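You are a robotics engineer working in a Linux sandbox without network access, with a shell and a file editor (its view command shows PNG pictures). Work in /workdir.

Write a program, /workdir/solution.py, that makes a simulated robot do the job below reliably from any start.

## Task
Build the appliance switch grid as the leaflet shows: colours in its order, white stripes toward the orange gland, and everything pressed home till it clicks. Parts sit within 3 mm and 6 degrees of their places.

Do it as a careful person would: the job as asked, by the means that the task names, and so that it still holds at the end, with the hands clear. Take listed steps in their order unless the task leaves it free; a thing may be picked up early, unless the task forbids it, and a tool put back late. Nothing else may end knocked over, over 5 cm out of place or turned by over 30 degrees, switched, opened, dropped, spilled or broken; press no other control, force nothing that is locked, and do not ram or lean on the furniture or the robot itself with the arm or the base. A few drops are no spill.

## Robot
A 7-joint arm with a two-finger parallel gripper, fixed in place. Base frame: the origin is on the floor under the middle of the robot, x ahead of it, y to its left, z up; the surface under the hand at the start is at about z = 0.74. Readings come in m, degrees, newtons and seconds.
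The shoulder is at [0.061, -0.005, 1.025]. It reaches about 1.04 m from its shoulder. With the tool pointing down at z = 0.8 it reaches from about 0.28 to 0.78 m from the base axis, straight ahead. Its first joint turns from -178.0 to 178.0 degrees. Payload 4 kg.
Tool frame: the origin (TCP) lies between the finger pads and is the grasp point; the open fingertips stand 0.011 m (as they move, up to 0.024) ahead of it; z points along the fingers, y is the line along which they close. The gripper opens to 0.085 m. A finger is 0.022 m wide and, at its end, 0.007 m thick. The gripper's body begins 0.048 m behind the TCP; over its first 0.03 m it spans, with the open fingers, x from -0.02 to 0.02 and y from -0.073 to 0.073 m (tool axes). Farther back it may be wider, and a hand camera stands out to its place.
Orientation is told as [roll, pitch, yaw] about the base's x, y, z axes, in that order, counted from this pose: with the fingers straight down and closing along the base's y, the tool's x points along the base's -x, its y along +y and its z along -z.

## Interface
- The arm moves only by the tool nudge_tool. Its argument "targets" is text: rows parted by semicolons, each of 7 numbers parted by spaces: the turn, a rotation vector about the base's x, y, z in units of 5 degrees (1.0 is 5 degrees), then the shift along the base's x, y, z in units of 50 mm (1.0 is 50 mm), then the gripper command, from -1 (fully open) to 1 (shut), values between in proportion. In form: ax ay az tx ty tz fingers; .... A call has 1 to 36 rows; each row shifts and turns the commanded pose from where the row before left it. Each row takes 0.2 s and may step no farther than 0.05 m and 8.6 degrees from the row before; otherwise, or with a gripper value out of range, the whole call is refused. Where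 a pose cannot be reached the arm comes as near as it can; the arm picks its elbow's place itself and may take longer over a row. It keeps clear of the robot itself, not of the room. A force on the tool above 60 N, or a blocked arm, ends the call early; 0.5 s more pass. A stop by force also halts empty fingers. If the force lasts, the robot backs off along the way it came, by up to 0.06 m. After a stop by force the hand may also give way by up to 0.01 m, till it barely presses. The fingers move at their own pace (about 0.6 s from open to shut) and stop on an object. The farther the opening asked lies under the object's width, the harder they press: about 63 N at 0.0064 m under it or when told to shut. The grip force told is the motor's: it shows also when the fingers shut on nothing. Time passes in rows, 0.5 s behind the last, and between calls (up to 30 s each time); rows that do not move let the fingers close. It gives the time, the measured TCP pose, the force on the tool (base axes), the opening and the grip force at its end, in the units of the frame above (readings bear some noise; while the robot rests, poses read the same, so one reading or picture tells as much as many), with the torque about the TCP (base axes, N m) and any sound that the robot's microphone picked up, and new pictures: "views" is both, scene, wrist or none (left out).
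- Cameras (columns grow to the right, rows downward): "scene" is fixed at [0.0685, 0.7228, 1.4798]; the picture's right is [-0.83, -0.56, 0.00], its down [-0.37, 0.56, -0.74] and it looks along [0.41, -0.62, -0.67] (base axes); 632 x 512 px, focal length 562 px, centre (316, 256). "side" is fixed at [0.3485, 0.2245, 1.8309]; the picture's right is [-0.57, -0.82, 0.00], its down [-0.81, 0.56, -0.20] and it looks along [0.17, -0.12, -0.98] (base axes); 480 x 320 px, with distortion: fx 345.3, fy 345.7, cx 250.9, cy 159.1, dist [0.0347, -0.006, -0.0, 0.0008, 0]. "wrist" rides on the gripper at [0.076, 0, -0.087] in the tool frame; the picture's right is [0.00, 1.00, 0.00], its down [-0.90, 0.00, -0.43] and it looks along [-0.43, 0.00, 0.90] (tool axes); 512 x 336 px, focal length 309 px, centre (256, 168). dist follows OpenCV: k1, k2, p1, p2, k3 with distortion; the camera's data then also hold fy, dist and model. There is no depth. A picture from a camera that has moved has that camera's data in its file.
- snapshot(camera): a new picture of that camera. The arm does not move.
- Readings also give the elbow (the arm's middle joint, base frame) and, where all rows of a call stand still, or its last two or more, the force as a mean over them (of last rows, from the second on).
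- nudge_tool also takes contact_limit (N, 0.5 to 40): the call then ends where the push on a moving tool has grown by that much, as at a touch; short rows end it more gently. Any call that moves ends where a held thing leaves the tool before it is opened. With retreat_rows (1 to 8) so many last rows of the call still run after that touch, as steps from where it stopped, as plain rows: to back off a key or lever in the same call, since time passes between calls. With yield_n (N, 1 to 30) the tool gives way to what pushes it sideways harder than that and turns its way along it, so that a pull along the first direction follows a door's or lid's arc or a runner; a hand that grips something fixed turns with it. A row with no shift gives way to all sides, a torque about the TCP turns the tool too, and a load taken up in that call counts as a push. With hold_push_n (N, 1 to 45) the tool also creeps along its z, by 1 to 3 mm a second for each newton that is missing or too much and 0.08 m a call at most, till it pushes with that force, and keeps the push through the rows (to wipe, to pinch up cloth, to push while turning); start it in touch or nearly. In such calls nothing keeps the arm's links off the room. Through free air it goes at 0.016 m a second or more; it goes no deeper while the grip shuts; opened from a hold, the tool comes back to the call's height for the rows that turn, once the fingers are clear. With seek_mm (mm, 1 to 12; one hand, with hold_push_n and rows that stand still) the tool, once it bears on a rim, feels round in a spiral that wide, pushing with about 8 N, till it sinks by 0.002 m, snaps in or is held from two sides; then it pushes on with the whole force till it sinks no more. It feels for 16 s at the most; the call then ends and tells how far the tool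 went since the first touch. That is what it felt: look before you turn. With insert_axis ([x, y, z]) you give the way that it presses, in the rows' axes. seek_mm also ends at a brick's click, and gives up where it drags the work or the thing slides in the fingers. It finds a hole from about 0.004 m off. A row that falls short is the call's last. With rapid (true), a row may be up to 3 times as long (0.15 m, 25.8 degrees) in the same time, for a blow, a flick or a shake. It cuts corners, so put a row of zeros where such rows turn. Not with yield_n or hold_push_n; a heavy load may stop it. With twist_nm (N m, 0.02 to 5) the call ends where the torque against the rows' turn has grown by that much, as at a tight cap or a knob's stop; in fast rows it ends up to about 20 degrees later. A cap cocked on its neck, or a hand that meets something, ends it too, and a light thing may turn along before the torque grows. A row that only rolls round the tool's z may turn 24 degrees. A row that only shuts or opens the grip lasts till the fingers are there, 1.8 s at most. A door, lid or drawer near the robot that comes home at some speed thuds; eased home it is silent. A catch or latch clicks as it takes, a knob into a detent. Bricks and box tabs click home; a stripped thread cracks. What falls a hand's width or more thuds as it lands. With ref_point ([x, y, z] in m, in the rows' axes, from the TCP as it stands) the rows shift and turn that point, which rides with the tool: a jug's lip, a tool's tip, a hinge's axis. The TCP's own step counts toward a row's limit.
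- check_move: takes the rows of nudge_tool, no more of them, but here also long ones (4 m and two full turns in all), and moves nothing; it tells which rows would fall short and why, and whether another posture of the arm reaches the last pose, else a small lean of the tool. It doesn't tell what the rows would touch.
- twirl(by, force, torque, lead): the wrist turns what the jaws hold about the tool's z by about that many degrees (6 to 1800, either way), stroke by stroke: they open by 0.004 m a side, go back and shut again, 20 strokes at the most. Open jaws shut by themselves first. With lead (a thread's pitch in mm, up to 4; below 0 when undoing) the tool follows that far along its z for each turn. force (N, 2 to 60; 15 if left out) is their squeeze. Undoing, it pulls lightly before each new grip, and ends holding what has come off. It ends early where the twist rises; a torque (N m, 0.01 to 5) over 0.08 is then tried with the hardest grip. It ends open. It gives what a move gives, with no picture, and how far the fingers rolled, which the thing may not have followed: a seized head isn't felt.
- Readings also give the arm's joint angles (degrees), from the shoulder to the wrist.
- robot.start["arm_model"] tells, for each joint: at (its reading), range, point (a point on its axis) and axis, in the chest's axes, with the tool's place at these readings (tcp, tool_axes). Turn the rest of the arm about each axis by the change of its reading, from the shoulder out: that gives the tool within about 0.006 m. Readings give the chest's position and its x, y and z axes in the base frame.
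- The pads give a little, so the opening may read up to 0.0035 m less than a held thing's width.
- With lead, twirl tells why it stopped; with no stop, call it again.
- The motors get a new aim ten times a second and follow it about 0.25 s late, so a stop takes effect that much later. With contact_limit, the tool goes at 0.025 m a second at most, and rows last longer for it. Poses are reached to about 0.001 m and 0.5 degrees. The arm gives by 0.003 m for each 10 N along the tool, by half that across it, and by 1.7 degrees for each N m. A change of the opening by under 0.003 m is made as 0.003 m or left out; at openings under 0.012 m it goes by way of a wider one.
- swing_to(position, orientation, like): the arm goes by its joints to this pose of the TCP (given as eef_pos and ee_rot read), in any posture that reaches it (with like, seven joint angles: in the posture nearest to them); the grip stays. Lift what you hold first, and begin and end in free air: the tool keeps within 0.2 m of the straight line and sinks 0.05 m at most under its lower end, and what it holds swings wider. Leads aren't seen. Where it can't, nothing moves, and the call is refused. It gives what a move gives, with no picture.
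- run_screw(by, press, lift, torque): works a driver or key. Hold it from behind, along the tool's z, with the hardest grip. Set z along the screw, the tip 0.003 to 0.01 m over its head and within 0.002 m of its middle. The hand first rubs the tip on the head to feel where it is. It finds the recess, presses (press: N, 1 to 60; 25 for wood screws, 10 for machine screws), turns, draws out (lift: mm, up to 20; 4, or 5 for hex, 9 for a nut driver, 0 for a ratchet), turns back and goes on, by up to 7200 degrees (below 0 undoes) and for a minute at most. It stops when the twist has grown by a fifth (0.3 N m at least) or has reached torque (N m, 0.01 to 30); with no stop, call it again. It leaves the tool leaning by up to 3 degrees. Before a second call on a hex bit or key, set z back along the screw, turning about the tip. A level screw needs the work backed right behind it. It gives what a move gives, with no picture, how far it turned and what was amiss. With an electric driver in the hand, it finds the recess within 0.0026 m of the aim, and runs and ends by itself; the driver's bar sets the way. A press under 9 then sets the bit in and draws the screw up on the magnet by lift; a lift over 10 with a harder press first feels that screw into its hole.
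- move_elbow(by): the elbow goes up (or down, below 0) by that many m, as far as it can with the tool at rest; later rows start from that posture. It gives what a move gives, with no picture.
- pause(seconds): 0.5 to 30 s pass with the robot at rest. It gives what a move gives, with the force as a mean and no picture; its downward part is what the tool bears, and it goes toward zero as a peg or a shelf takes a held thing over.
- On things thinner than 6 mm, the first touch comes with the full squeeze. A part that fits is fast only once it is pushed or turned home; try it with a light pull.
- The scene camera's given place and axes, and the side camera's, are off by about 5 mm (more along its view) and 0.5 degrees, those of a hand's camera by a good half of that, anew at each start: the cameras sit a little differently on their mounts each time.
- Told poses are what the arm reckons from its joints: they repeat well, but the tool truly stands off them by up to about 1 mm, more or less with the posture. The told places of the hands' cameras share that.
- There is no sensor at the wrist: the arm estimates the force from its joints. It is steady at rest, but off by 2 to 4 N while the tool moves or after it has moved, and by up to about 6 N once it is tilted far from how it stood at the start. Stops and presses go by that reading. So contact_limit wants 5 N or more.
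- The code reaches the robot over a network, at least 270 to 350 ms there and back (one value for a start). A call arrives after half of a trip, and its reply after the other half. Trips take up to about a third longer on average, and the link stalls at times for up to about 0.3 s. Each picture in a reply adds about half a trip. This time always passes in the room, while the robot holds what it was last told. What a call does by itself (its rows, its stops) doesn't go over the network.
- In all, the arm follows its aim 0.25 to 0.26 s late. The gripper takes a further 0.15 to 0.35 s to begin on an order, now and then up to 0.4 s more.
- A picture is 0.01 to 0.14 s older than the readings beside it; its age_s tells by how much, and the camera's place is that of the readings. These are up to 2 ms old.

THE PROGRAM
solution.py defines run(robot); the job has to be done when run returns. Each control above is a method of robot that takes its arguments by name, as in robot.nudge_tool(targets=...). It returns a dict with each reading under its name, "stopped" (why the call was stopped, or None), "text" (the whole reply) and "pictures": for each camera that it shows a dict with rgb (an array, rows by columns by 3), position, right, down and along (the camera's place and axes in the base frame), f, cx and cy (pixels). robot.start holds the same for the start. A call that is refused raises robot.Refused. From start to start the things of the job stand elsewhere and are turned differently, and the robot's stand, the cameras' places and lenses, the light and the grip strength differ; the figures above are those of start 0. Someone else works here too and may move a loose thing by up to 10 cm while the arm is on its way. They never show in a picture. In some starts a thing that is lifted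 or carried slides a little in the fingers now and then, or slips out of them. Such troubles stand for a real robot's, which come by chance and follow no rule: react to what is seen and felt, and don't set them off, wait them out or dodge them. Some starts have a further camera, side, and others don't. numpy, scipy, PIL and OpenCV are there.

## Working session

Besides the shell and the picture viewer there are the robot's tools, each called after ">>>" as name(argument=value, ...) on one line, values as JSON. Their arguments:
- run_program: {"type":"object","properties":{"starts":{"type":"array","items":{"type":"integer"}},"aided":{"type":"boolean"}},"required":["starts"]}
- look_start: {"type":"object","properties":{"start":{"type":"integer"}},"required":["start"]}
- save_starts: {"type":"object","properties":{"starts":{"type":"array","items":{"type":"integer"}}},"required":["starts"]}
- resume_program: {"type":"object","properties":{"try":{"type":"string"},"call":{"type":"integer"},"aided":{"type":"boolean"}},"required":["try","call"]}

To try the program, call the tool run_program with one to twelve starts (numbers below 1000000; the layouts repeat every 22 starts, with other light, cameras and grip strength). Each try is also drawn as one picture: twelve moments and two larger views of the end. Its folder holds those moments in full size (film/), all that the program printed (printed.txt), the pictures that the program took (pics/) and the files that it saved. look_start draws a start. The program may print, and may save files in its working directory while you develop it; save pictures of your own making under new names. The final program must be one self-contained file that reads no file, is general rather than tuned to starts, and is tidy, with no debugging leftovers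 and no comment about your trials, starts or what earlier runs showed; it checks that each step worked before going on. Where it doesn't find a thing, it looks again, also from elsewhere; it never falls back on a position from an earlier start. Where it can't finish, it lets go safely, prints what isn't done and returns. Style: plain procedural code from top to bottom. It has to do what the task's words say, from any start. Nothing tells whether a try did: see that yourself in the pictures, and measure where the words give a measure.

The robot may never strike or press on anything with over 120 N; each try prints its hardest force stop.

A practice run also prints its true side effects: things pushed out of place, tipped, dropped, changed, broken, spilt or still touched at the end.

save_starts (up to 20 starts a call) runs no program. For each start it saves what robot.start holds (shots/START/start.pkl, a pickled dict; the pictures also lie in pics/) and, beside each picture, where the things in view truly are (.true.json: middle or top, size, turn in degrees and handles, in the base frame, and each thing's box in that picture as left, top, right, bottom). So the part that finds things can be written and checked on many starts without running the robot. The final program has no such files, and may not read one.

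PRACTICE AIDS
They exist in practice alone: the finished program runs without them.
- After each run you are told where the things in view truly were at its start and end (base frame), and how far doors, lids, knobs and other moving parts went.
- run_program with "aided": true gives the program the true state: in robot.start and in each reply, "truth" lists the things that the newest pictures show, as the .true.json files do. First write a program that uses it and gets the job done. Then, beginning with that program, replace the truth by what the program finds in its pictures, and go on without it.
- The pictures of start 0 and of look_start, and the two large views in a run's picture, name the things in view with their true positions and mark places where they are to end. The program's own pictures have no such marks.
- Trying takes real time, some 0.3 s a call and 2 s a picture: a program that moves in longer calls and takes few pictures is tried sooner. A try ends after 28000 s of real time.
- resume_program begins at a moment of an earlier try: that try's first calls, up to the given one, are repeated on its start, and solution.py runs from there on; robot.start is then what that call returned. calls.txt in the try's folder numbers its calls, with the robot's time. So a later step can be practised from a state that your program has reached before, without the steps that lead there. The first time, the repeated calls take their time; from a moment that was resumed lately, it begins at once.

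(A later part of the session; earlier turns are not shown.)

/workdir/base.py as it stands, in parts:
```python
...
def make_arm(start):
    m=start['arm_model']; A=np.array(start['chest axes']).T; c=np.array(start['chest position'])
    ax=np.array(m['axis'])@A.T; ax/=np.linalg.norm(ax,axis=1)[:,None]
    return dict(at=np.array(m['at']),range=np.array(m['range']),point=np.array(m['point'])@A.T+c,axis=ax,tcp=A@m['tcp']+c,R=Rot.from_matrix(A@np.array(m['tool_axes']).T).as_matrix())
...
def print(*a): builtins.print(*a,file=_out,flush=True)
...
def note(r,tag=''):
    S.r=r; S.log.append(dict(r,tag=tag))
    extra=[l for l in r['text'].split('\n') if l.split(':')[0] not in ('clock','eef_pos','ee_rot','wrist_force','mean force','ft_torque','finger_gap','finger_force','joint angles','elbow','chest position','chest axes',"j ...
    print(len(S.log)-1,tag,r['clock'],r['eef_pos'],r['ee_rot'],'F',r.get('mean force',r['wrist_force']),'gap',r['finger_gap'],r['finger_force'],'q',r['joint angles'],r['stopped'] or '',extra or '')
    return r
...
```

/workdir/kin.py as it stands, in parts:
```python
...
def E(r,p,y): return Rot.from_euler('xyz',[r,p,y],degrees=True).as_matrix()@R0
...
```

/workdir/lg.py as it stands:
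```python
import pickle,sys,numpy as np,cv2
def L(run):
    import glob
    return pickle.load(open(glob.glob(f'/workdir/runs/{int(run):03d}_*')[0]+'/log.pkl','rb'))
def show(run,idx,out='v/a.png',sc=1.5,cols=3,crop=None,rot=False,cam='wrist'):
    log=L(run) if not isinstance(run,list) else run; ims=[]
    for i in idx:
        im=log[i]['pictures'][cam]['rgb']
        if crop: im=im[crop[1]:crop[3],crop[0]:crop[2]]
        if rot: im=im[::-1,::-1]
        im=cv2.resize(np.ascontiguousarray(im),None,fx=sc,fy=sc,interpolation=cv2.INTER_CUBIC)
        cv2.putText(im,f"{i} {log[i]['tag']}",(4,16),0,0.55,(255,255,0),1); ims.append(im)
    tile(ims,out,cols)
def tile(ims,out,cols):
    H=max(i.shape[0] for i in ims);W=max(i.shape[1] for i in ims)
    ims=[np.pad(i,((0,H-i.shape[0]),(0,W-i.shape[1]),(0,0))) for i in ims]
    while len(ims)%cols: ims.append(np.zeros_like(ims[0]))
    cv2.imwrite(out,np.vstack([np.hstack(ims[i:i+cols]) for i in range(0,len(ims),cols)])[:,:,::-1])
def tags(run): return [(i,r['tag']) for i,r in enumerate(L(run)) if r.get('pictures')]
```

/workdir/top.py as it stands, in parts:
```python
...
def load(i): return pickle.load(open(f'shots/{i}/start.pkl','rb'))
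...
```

View /workdir/v/a.png

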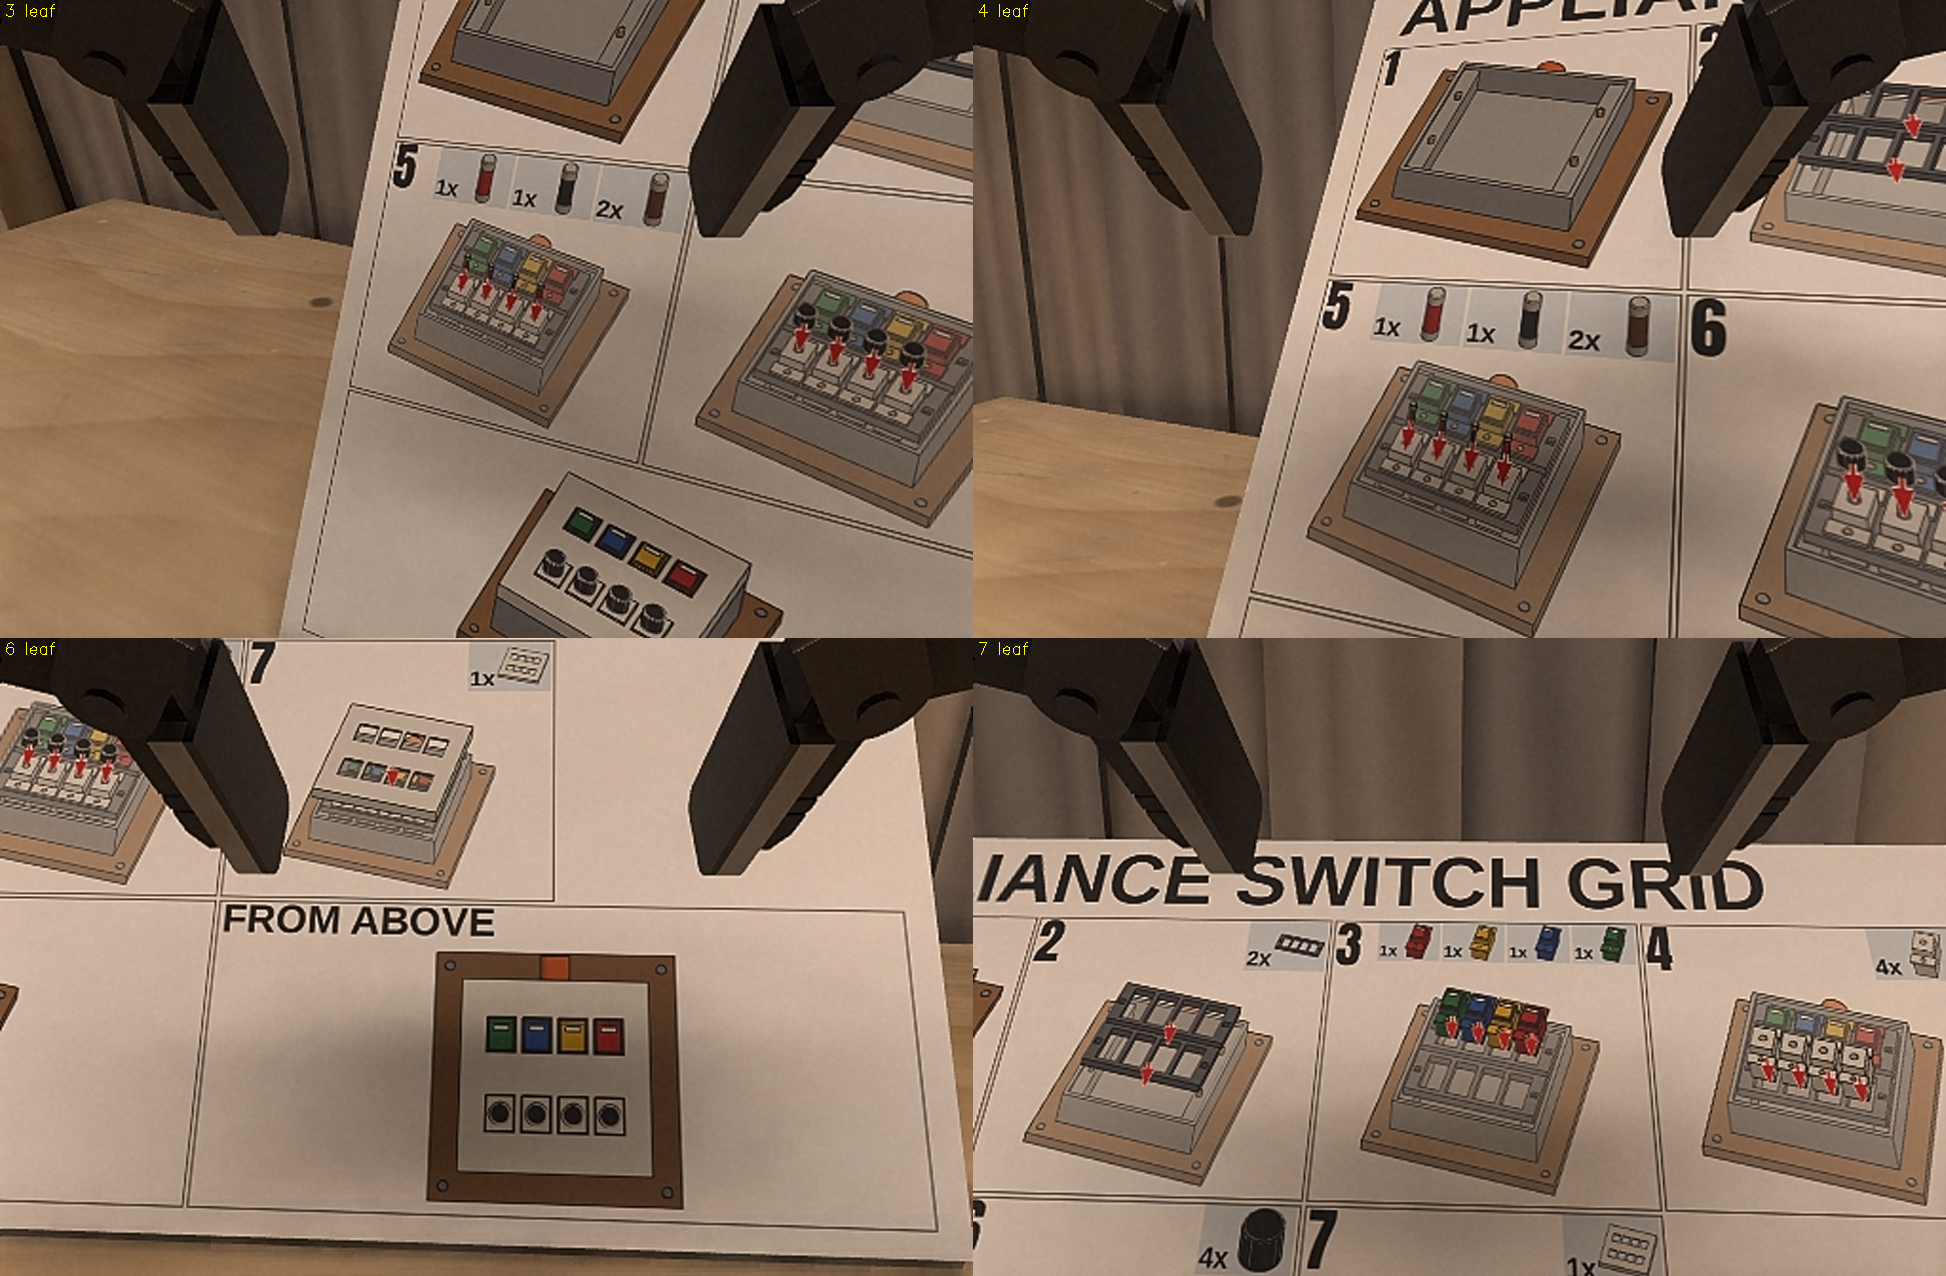

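```bash
cd /workdir; python3 -c "
from lg import *
log=L(5)
ims=[]
for i,(x,y) in ((4,(255,228)),(3,(263,150))):
    im=log[i]['pictures']['wrist']['rgb'][::-1,::-1][y-30:y+30,x-45:x+45]
    im=np.clip(im*1.7,0,255).astype('u1')
    ims.append(cv2.resize(im,None,fx=10,fy=10,interpolation=cv2.INTER_CUBIC))
tile(ims,'v/a.png',2)
show(5,[9,10,11,12,15,17,19,22],'v/b.png',sc=2.4,cols=4,crop=(156,80,356,260))
show(5,[29,31,33,40,42,49],'v/c.png',sc=1.25,cols=3)
"
```

```text
(no output)
```

View /workdir/v/a.png

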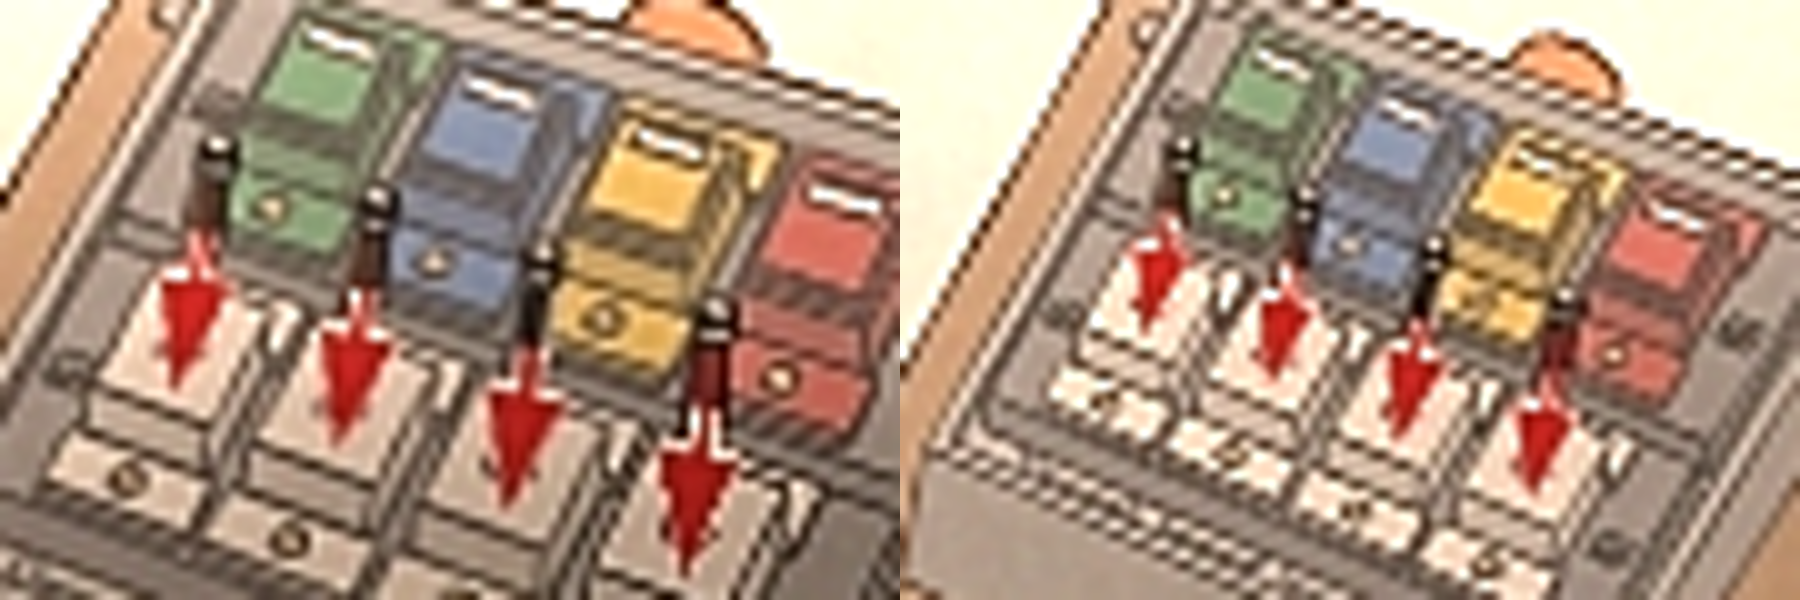

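View /workdir/v/b.png

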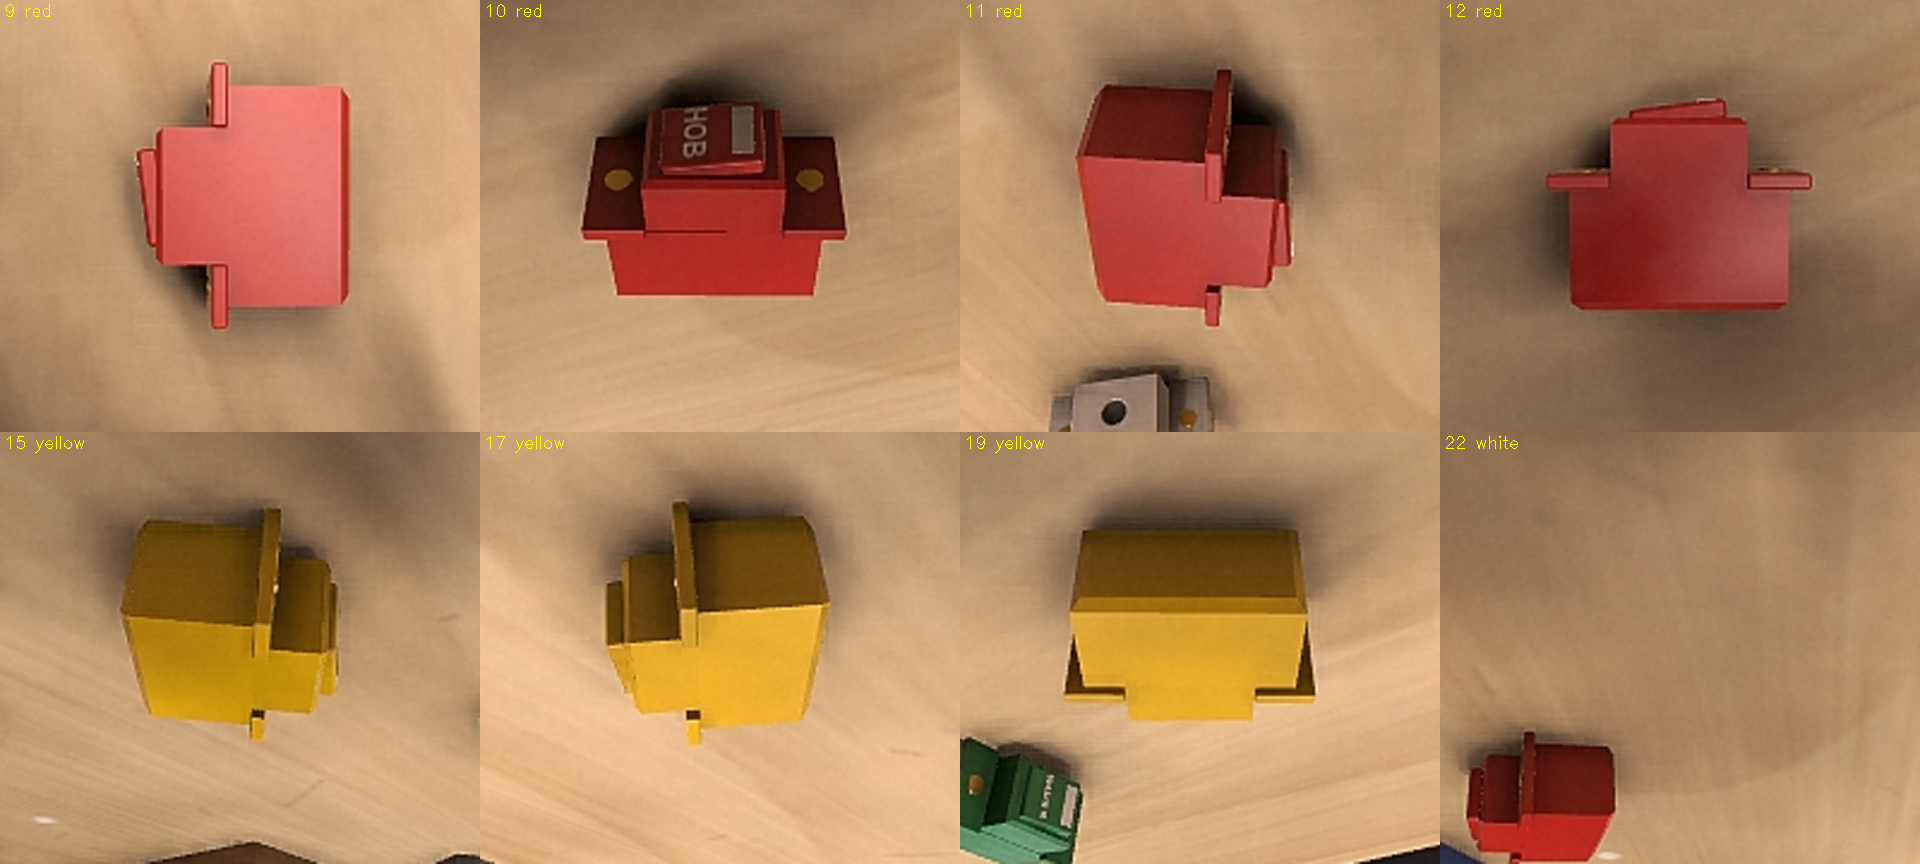

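View /workdir/v/c.png

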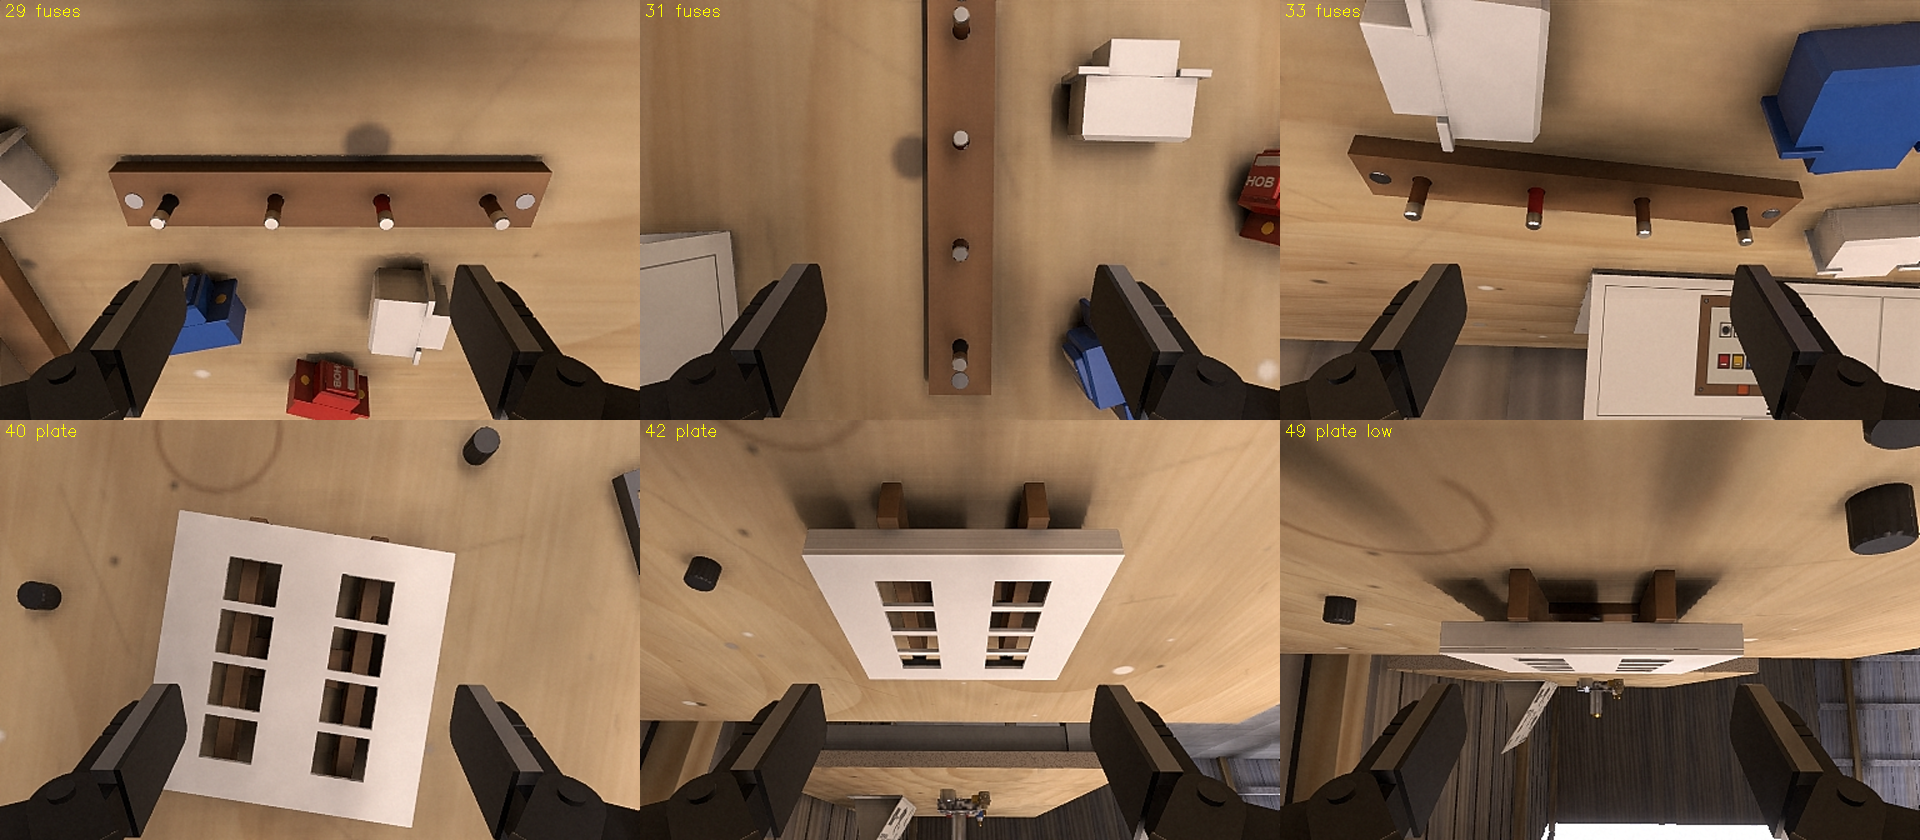

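```bash
cd /workdir; cat > vis.py <<'E'
import numpy as np, cv2
from scipy.spatial import ConvexHull
from scipy.spatial.transform import Rotation as Rot
from types import SimpleNamespace as NS
MM=1e-3
def rotv(v): return Rot.from_rotvec(v).as_matrix()
def pose(R=np.eye(3),p=(0,0,0)):
    T=np.eye(4);T[:3,:3]=R;T[:3,3]=p;return T
def rz(d): return rotv([0,0,np.radians(d)])
def ry(d): return rotv([0,np.radians(d),0])
def rx(d): return rotv([np.radians(d),0,0])
def apply(T,P): return np.asarray(P)@T[:3,:3].T+T[:3,3]
inv=np.linalg.inv
def slab(x0,x1,y0,y1,z0,z1): return np.array([[x,y,z] for z in (z0,z1) for y in (y0,y1) for x in (x0,x1)],float)
def stack(*levels,at=(0,0)): return np.array([[at[0]+sx*x,at[1]+sy*y,z] for x,y,z in levels for sx in(-1,1) for sy in(-1,1)],float)
def lathe(*levels,at=(0,0),n=24):
    a=np.arange(n)*2*np.pi/n
    return np.vstack([np.c_[at[0]+r*np.cos(a),at[1]+r*np.sin(a),np.full(n,z)] for r,z in levels])
def inside(m,P,grow=0.):
    return (np.maximum.reduceat(P@m.planes[:,:3].T+m.planes[:,3],m.first,axis=1)<grow).any(1)
def build(solids,step=2.0):
    m=NS(V=np.vstack(solids)*MM,solids=[s*MM for s in solids]); planes=[];first=[];rows=[];base=0
    for s in m.solids:
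        h=ConvexHull(s); first.append(sum(map(len,planes)))
        planes.append(h.equations[np.unique(h.equations.round(5)+0.,axis=0,return_index=True)[1]])
        for f,tri in enumerate(h.simplices):
            for k,g in enumerate(h.neighbors[f]):
                n1,n2=h.equations[f,:3],h.equations[g,:3]
                if g>f and n1@n2<0.9999:
                    i,j=np.delete(tri,k); n=max(1,int(np.linalg.norm(s[i]-s[j])/MM/step))
                    rows+=[(base+i,base+j,(t+.5)/n,*n1,*n2) for t in range(n)]
        base+=len(s)
    m.planes=np.vstack(planes);m.first=np.array(first)
    r=np.array(rows);i,j,t=r[:,0].astype(int),r[:,1].astype(int),r[:,2:3];n1,n2=r[:,3:6],r[:,6:9]
    P=m.V[i]*(1-t)+m.V[j]*t; c=(n1*n2).sum(1)[:,None]; s2=np.maximum(1-c*c,0.3)
    a,b=(n1-c*n2)/s2*1e-4,(n2-c*n1)/s2*1e-4
    keep=(inside(m,P+a-b)*1+inside(m,P-a+b)+inside(m,P+a+b))%2==0
    D=m.V[j]-m.V[i]
    m.i,m.j,m.t,m.P,m.n1,m.n2=i[keep],j[keep],t[keep],P[keep],n1[keep],n2[keep]
    m.D=(D/np.linalg.norm(D,axis=1)[:,None])[keep]; m.sharp=c[keep,0]<0.9
    return m
def blocked(m,eye,P):
    a=m.planes[:,:3]@eye+m.planes[:,3]+4e-5; b=(P-eye)@m.planes[:,:3].T
    b[np.abs(b)<1e-12]=1e-12; t=-a/b
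    lo=np.maximum.reduceat(np.where(b<0,t,0),m.first,axis=1); hi=np.minimum.reduceat(np.where(b>0,t,1),m.first,axis=1)
    return (lo<hi).any(1)
def visible(m,eye):
    v=eye-m.P; f1,f2=(v*m.n1).sum(1)>0,(v*m.n2).sum(1)>0
    k=np.flatnonzero(np.where(m.sharp,f1|f2,f1^f2))
    return k[~blocked(m,eye,m.P[k])]
def view_of(pic,fix=np.eye(4)):
    R=Rot.from_matrix(np.c_[pic['right'],pic['down'],pic['along']]).as_matrix()
    v=NS(told=pose(R,pic['position']),f=pic['f'],c=np.array([pic['cx'],pic['cy']])-.5,rgb=pic['rgb'],img=pic['rgb'].astype('f4'),mask=None,dist=pic.get('dist'),fy=pic.get('fy',pic['f']))
    v.T=v.told@fix
    return v
def project(v,P,T=None):
    Q=apply(inv(v.T if T is None else T),P); x=Q[...,:2]/np.maximum(Q[...,2:],1e-3)
    if v.dist is not None:
        k1,k2,p1,p2,k3=v.dist; r=(x*x).sum(-1,keepdims=True); a,b=x[...,:1],x[...,1:]
        x=x*(1+k1*r+k2*r*r+k3*r**3)+np.concatenate([2*p1*a*b+p2*(r+2*a*a),p1*(r+2*b*b)+2*p2*a*b],-1)
    return x*[v.f,v.fy]+v.c
def ray(v,uv): 
    x=(np.asarray(uv,float)-v.c)/v.f
    return np.concatenate([x,np.ones(x.shape[:-1]+(1,))],-1)@v.T[:3,:3].T
def on_plane(v,uv,z):
    d=ray(v,uv); return v.T[:3,3]+d*((z-v.T[2,3])/d[...,2:])
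def sample(img,uv): return cv2.remap(img,uv[...,0].astype('f4'),uv[...,1].astype('f4'),cv2.INTER_LINEAR,borderMode=cv2.BORDER_REPLICATE)
def outline(v,m,T,others=()):
    k=visible(m,apply(inv(T),v.T[:3,3])); P=apply(T,m.P[k]); uv=project(v,P)
    h,w=v.rgb.shape[:2]; ok=(uv>3).all(1)&(uv<[w-4,h-4]).all(1)
    if v.mask is not None: ok&=sample(v.mask,uv[None])[0]==0
    for mo,To in others: ok&=~blocked(mo,apply(inv(To),v.T[:3,3]),apply(inv(To),P))
    d=project(v,apply(T,m.P[k]+m.D[k]*1e-4))-uv; L=np.linalg.norm(d,axis=1); d/=L[:,None]+1e-12
    return k[ok],uv[ok],np.c_[-d[:,1],d[:,0]][ok]
def edges(v,uv,n,reach):
    s=np.arange(-reach-1,reach+1.01,.5); t=np.c_[n[:,1],-n[:,0]]
    q=uv[:,None]+s[None,:,None]*n[:,None]
    p=sum(sample(v.img,q+o*t[:,None]) for o in (-1,0,1))/3
    g=np.linalg.norm(p[:,2:]-p[:,:-2],axis=2)/(p[:,1:-1].mean(2)+40)*100
    s=s[1:-1]; mid=g[:,1:-1]; peak=(mid>=g[:,:-2])&(mid>g[:,2:])
    sc=peak*np.sqrt(mid)*np.exp(-.5*(s[1:-1]/(.7*reach))**2); j=sc.argmax(1)+1; r=np.arange(len(j))
    a,b,c=g[r,j-1],g[r,j],g[r,j+1]
    off=s[j]+.25*(a-c)/np.minimum(a-2*b+c,-1e-6)
    found=sc.max(1)>0
    return off*found,b*found
def draw(v,items,sc=3,crop=None):
    im=cv2.resize(v.rgb,None,fx=sc,fy=sc,interpolation=cv2.INTER_CUBIC); allp=[]
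    for m,T in items:
        k,uv,n=outline(v,m,T,[(a,b) for a,b in items if b is not T]); allp.append(uv)
        for p in (uv+.5)*sc-.5: cv2.circle(im,tuple(np.round(p*16).astype(int).tolist()),10,(0,255,255),-1,cv2.LINE_AA,4)
    if crop and len(np.vstack(allp)):
        p=np.vstack(allp); lo=np.maximum((p.min(0)-crop)*sc,0).astype(int); hi=((p.max(0)+crop)*sc).astype(int)
        im=im[lo[1]:hi[1],lo[0]:hi[0]]
    return im
def triangulate(vs,uvs):
    A=np.zeros((3,3));b=np.zeros(3)
    for v,uv in zip(vs,uvs):
        d=ray(v,uv);d/=np.linalg.norm(d);M=np.eye(3)-np.outer(d,d);A+=M;b+=M@v.T[:3,3]
    return np.linalg.solve(A,b)
E
python3 - <<'E'
from vis import *; from lg import *
np.set_printoptions(precision=4,suppress=True)
log=L(4); V=lambda i:view_of(log[i]['pictures']['wrist'])
# pixel coordinates read from the montage (scale .9; tiles 461x302)
def px(x,y): return np.array([(x%461)/.9,(y%302)/.9])
vs=[V(23),V(27),V(26),V(25)]
def tri(*a): 
    return triangulate([V(i) for i,_,_ in a],[px(x,y) for _,x,y in a])
print('rim +x-y',tri((18,147,77),(20,1233,79),(26,328,689),(27,592,695),(25,1697,368)))
print('rim -x-y',tri((18,344,79),(20,1219,233),(26,296,827),(27,826,696)))
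print('rim +x+y',tri((20,1039,79),(26,97,689),(23,799,361),(22,318,351)))
print('rim -x+y',tri((23,541,361),(22,115,350),(26,144,827)))
print('base +x-y',tri((18,131,40),(20,1252,42),(26,353,631),(27,567,626)))
print('base -x-y',tri((18,357,41),(27,851,626),(28,1272,654)))
print('pin +x-y',tri((18,204,93),(20,1212,133),(26,298,742),(27,660,710)))
print('pin -x+y',tri((18,272,220),(20,1072,195),(23,621,380),(22,175,369)))
print('gland',tri((18,146,153),(20,1138,58),(26,212,655),(22,318,435)))
E
```

```text
rim +x-y [ 0.6418 -0.0211  0.788 ]
rim -x-y [ 0.4984 -0.0231  0.792 ]
rim +x+y [0.6416 0.1232 0.7879]
rim -x+y [0.4969 0.1232 0.7883]
base +x-y [ 0.6634 -0.0451  0.7442]
base -x-y [ 0.473  -0.0449  0.7448]
pin +x-y [ 0.5994 -0.0095  0.788 ]
pin -x+y [0.5392 0.1111 0.7879]
gland [0.6558 0.0511 0.7687]
```

```bash
cd /workdir; cat > off.py <<'E'
from vis import *; from lg import *
from scipy.optimize import least_squares
import kin
np.set_printoptions(precision=3,suppress=True,linewidth=200)
def finger_mask(gap):
    m=np.zeros((336,512),'u1'); x=256-gap/0.085*104
    for s in (0,1):
        P=np.array([[x+3,195],[x+3,336],[0,336],[0,270],[x-75,262],[x-40,195]])
        if s: P[:,0]=512-P[:,0]
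        cv2.fillPoly(m,[P.astype('i4')],1)
    return m
def V(log,i,fix=np.eye(4)):
    v=view_of(log[i]['pictures']['wrist'],fix); v.mask=finger_mask(log[i]['finger_gap']); v.tool=pose(kin.E(*log[i]['ee_rot']),log[i]['eef_pos']); v.gap=log[i]['finger_gap']; return v
def D6(x): return pose(rotv(np.radians(x[3:6])),np.array(x[:3])*MM)
def joint(views,objs,dims,free,fix=None,fit_fix=True,reaches=(8,5,3,2,1.5,1.5),view_sd=0.0,fitf=False):
    """objs: dict(maker,T,views(list idx),dof(mask of 6, world axes))"""
    fx=np.zeros(6) if fix is None else np.array(fix,float); dv=np.zeros((len(views),3)); fs=0.; f0=views[0].f
    for reach in reaches:
        data=[]
        for k,v in enumerate(views): v.T=pose(p=dv[k]*MM)@v.told@D6(fx); v.f=v.fy=f0*(1+fs)
        ms=[build(o['maker'](dims),o.get('step',2)) for o in objs]
        for oi,o in enumerate(objs):
            for vi in o['views']:
                v=views[vi]; k,uv,n=outline(v,ms[oi],o['T'])
                if len(k)<5: continue
                off,g=edges(v,uv,n,reach); w=np.clip((g-1.5)/6,0,1); ok=w>0
                data.append((oi,vi,k[ok],(uv+off[:,None]*n)[ok],n[ok],w[ok]))
        def un(x):
            d=dict(dims); 
            for a,b in zip(free,x): d[a]=dims[a]+b
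            k=len(free); Ts=[]
            for o in objs:
                e=np.zeros(6); e[o['dof']]=x[k:k+len(o['dof'])]; k+=len(o['dof'])
                Ts.append(pose(rotv(np.radians(e[3:]))@o['T'][:3,:3],o['T'][:3,3]+e[:3]*MM))
            f=fx+(x[k:k+6] if fit_fix else 0); k+=6
            return d,Ts,f,dv+(x[k+1:].reshape(-1,3) if view_sd else 0),fs+(x[k]/100 if fitf else 0)
        def res(x):
            d,Ts,f,e,s=un(x); Vs=[np.vstack(o['maker'](d))*MM for o in objs]; out=[]
            for oi,vi,k,q,n,w in data:
                m=ms[oi];P=Vs[oi][m.i[k]]*(1-m.t[k])+Vs[oi][m.j[k]]*m.t[k]; v=views[vi]; v.f=v.fy=f0*(1+s)
                r=((project(v,apply(Ts[oi],P),pose(p=e[vi]*MM)@v.told@D6(f))-q)*n).sum(1); c=reach/4
                out.append(w*c*np.sign(r)*np.sqrt(np.log1p((r/c)**2)))
            return np.concatenate(out+[x*0.02]+([e.ravel()/view_sd*1.0] if view_sd else []))
        n=len(free)+sum(len(o['dof']) for o in objs)+7+(3*len(views) if view_sd else 0)
        s=least_squares(res,np.zeros(n),max_nfev=6,diff_step=None,x_scale=1)
        dims,Ts,fx,dv,fs=un(s.x)
        for o,T in zip(objs,Ts): o['T']=T
    for k,v in enumerate(views): v.T=pose(p=dv[k]*MM)@v.told@D6(fx); v.f=v.fy=f0*(1+fs)
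    print('rms',np.sqrt(np.mean(s.fun**2)).round(3),'fix',fx,'fscale',fs,{k:round(float(dims[k]),2) for k in free})
    if view_sd: print('dv rms',dv.std(0))
    for o in objs: print(o['T'][:3,3]*1000,Rot.from_matrix(o['T'][:3,:3]).as_euler('xyz',degrees=True))
    return dims,fx,dv
E
cat > m1.py <<'E'
from off import *
def box(d):
    d=NS(**d); o,i=d.out,d.inn
    s=[slab(-d.base,d.base,-d.base,d.base,0,d.bz),slab(-o,-i,-o,o,d.bz,d.top),slab(i,o,-o,o,d.bz,d.top),slab(-i,i,-o,-i,d.bz,d.top),slab(-i,i,i,o,d.bz,d.top),
       slab(-i,i,d.led,i,d.bz,d.lz),slab(-i,i,-i,-d.led,d.bz,d.lz),slab(-i,i,-i,i,d.bz,d.fl)]
    for a in(-1,1):
        for b in(-1,1):
            s.append(lathe((d.pr,d.lz),(d.pr,d.pz),(d.tr,d.tz),at=(a*d.px,b*d.py),n=16))
            s.append(lathe((d.sr,d.bz),(d.sr,d.sz),at=(a*d.sx,b*d.sx),n=16))
    return s
dims=dict(out=72.5,inn=70,base=95,bz=8,top=50,led=54,lz=40,fl=10,pr=2.5,pz=48,tr=1.5,tz=50,px=30,py=60,sr=4,sz=8.5,sx=85)
if __name__=='__main__':
    log=L(4); views=[V(log,i) for i in range(18,30)]
    o=dict(maker=box,T=pose(p=[.57,.05,.74]),views=range(12),dof=[0,1,2,5])
    dims,fx,dv=joint(views,[o],dims,['out','inn','base','top','led','lz','px','py','sx'],reaches=(6,4))
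    dims,fx,dv=joint(views,[o],dims,[k for k in dims if k not in('sz',)],fx,reaches=(3,2,1.5,1.5),view_sd=0.5)
    print(dv)
    m=build(box(dims)); tile([draw(views[i],[(m,o['T'])],3,8) for i in (5,8)],'v/a.png',2)
E
time python3 m1.py
```

```text
rms 0.621 fix [ 1.377  2.07   0.838  0.054 -0.312 -0.115] fscale 0.0 {'out': 71.63, 'inn': 68.97, 'base': 93.95, 'top': 47.14, 'led': 54.28, 'lz': 41.56, 'px': 29.78, 'py': 59.42, 'sx': 83.18}
[569.347  50.896 744.117] [ 0.     0.    -0.052]
rms 0.28 fix [ 1.301  2.638  1.845  0.186 -0.292 -0.177] fscale 0.0 {'out': 71.37, 'inn': 68.55, 'base': 93.54, 'bz': 7.57, 'top': 46.66, 'led': 54.03, 'lz': 40.81, 'fl': 10.37, 'pr': 2.35, 'pz': 48.76, 'tr': 1.25, 'tz': 50.24, 'px': 29.6, 'py': 59.15, 'sr': 3.76, 'sx': 82.76}
dv rms [0.106 0.11  0.218]
[569.415  50.874 744.796] [0.    0.    0.004]
[[ 0.115  0.057 -0.165]
 [ 0.009  0.048 -0.276]
 [ 0.046  0.19  -0.023]
 [ 0.12  -0.129 -0.104]
 [ 0.051 -0.201 -0.068]
 [-0.044 -0.023 -0.07 ]
 [ 0.184  0.001  0.362]
 [-0.153  0.166  0.467]
 [-0.158 -0.    -0.229]
 [-0.088 -0.094 -0.117]
 [ 0.013 -0.072  0.163]
 [-0.096  0.058  0.059]]
real	0m18.621s
user	0m20.806s
sys	0m0.611s
```

View /workdir/v/a.png

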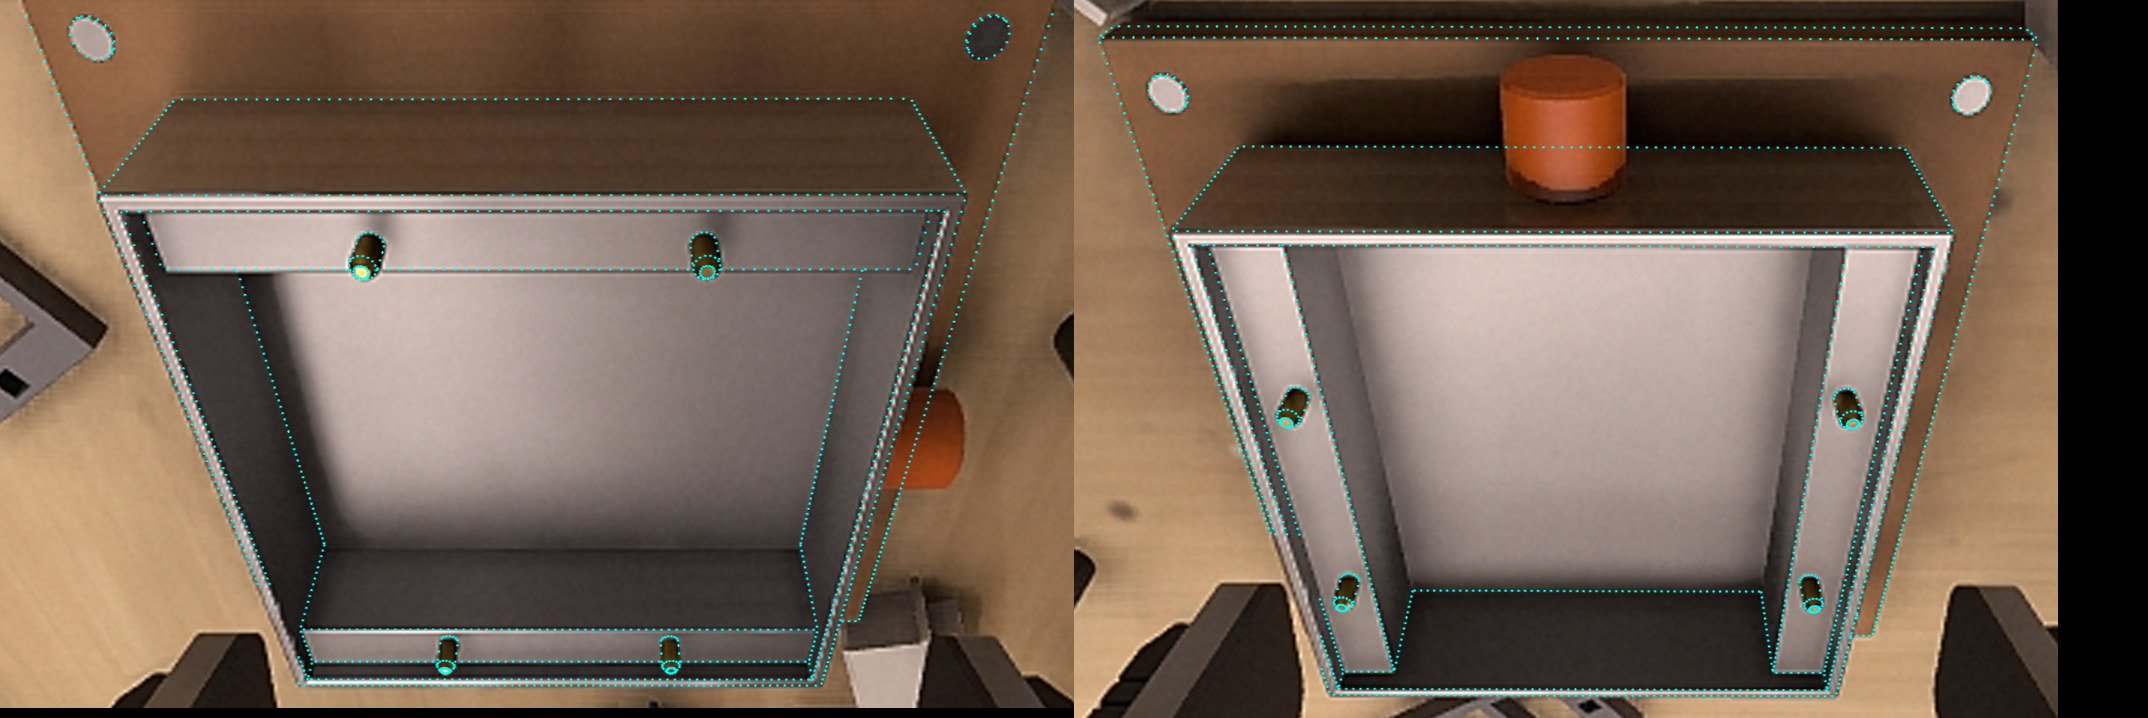

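```bash
cd /workdir; cat > m2.py <<'E'
from off import *
from m1 import box
def frame(d):
    d=NS(**d); L,W,H=d.fL,d.fW,d.fH; s=[slab(-L,L,d.wy,W,0,H),slab(-L,L,-W,-d.wy,0,H)]
    for k in (-1,0,1): s.append(slab(k*d.pitch-d.pitch/2+d.wx,k*d.pitch+d.pitch/2-d.wx,-d.wy,d.wy,0,H))
    e=1.5*d.pitch+d.wx
    for a in(-1,1):
        s+=[slab(a*e,a*(d.hx-d.hw),-d.wy,d.wy,0,H),slab(a*(d.hx+d.hw),a*L,-d.wy,d.wy,0,H),slab(a*(d.hx-d.hw),a*(d.hx+d.hw),d.hv,d.wy,0,H),slab(a*(d.hx-d.hw),a*(d.hx+d.hw),-d.hv,-d.wy,0,H)]
    return s
def switch(d):
    d=NS(**d)
    r=slab(-d.rkx,d.rkx,-d.rky,d.rky,0,d.rkz); r[4:,2]+=r[4:,1]*d.rks; r[:4,2]=d.nz-1
    return [stack((d.bx-d.ch,d.by-d.ch,-d.bd),(d.bx,d.by,-d.bd+d.cz),(d.bx,d.by,0)),slab(-d.flx,d.flx,d.ny,d.fly,0,d.flz),slab(-d.flx,d.flx,-d.ny,-d.fly,0,d.flz),stack((d.nx,d.ny,0),(d.nx,d.ny,d.nz-d.nc),(d.nx-d.nc,d.ny-d.nc,d.nz)),r]
def holder(d):
    d=NS(**d)
    return [stack((d.Hbx-d.ch,d.Hby-d.ch,-d.bd),(d.Hbx,d.Hby,-d.bd+d.cz),(d.Hbx,d.Hby,0)),slab(-d.flx,d.flx,d.Hny,d.fly,0,d.flz),slab(-d.flx,d.flx,-d.Hny,-d.fly,0,d.flz),stack((d.Hnx,d.Hny,0),(d.Hnx,d.Hny,d.Hnz))]
def plate(d):
    d=NS(**d); o=d.po; H=d.pH; t=H-d.pt
    s=[slab(-o,o,-o,-d.pr1,t,H),slab(-o,o,d.pr1,o,t,H),slab(-o,o,-d.pr0,d.pr0,t,H)]
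    for a in(-1,1):
        for k in (-1,0,1): s.append(slab(k*d.pp-d.pp/2+d.pw,k*d.pp+d.pp/2-d.pw,a*d.pr0,a*d.pr1,t,H))
        for b in (-1,1): s.append(slab(b*(1.5*d.pp+d.pw),b*o,a*d.pr0,a*d.pr1,t,H))
        s+=[slab(a*o,a*(o-2),-o,o,0,t),slab(-o+2,o-2,a*o,a*(o-2),0,t)]
    return s
def rack(d):
    d=NS(**d)
    return [slab(-d.rw,d.rw,-d.rl,d.rl,0,d.rh)]+[lathe((d.fr,d.rh),(d.fr,d.fh),at=(0,k*d.fp),n=16) for k in(-1.5,-.5,.5,1.5)]+[lathe((d.sr,d.rh),(d.sr,d.rh+.5),at=(0,k*d.rs),n=16) for k in(-1,1)]
def cap(d): return [lathe((d['cr'],0),(d['cr'],d['chh']))]
def lying(c,yaw,zc): 
    # module x up, neck toward yaw
    R=rz(yaw)@np.array([[0,0,1],[0,-1,0],[1,0,0.]])@ry(0); return pose(R,np.array(c)-R@[0,0,zc])
dims=dict(out=72.5,inn=69.5,base=95,bz=12,top=52,led=54.8,lz=46,fl=15,pr=2.4,pz=54,tr=1.3,tz=56,px=30,py=60,sr=3.8,sz=12.5,sx=84,
 fL=66,fW=27,fH=10,wy=21,wx=12,pitch=27,hx=60,hw=3,hv=3,
 bx=11.5,by=20.5,bd=23,ch=1.5,cz=1.5,flx=13,fly=25,flz=3,nx=11.5,ny=13,nz=14,nc=1,rkx=9,rky=9,rkz=16.5,rks=0.11,
 Hbx=11.5,Hby=20.5,Hnx=11.5,Hny=13,Hnz=15,po=73.5,pH=16,pt=4,pr0=16,pr1=44,pp=27,pw=12.5,rw=14,rl=85,rh=8,fr=3.15,fh=25.4,fp=45,rs=78,cr=8.5,chh=15.5)
if __name__=='__main__':
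    l3=[dict(r,tag='') for r in pickle.load(open('runs/003_start0/out.pkl','rb'))]; l4=L(4); l5=L(5)
    views=[];ix={}
    for nm,log,ids in (('a',l3,[4,5,6,7,8,9,11,12,14]),('b',l4,range(18,30)),('c',l5,[9,10,11,12,15,17,19,29,31,33,35,36,37,40,42,44,46,49])):
        for i in ids: ix[nm+str(i)]=len(views); views.append(V(log,i))
    I=lambda s:[ix[k] for k in s.split()]; A=[0,1,2,3,4,5]
    objs=[dict(maker=box,T=pose(p=[.5694,.0509,.74]),views=I('a4 a5')+list(range(9,21)),dof=[0,1,2,5],step=4),
      dict(maker=frame,T=pose(rz(-55),[.398,.1,.74]),views=I('a11 c35 c36 c37 b18 b27'),dof=[0,1,2,5]),
      dict(maker=switch,T=lying([.528,-.206,.752],66,-.0025)@pose(rz(0)),views=I('a6 a7 c9 c10 c11 c12'),dof=A,step=1),
      dict(maker=switch,T=lying([.354,-.209,.752],-128,-.0025),views=I('c15 c17 c19'),dof=A,step=1),
      dict(maker=holder,T=lying([.602,-.246,.752],-91,-.004),views=I('a6 a7 a9 c29 c31 c33'),dof=A,step=1),
      dict(maker=plate,T=pose(rz(90),[.555,.422,.765]),views=I('a14 c40 c42 c44 c46 c49'),dof=[0,1,2,5],step=3),
      dict(maker=rack,T=pose(p=[.67,-.2045,.74]),views=I('a6 a9 c29 c31 c33'),dof=[0,1,2,5]),
      dict(maker=cap,T=pose(p=[.497,.221,.74]),views=I('a12 a14 a4 b18 b27'),dof=[0,1,2])]
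    objs[2]['T']=lying([.528,-.206,.752],-24,-.0025); objs[3]['T']=lying([.354,-.209,.752],142-180,-.0025)
    fx=[1.3,2.2,0,.1,-.3,-.15]
    for v in views: v.T=v.told@D6(fx)
    def pic(): tile([cv2.resize(draw(views[o['views'][k]],[(build(o['maker'](dims),o.get('step',2)),o['T'])],3,12),(480,400)) for o in objs[1:] for k in (0,2)],'v/a.png',4)
    pic()
E
time python3 m2.py
```

```text
real	0m2.543s
user	0m1.475s
sys	0m0.345s
```

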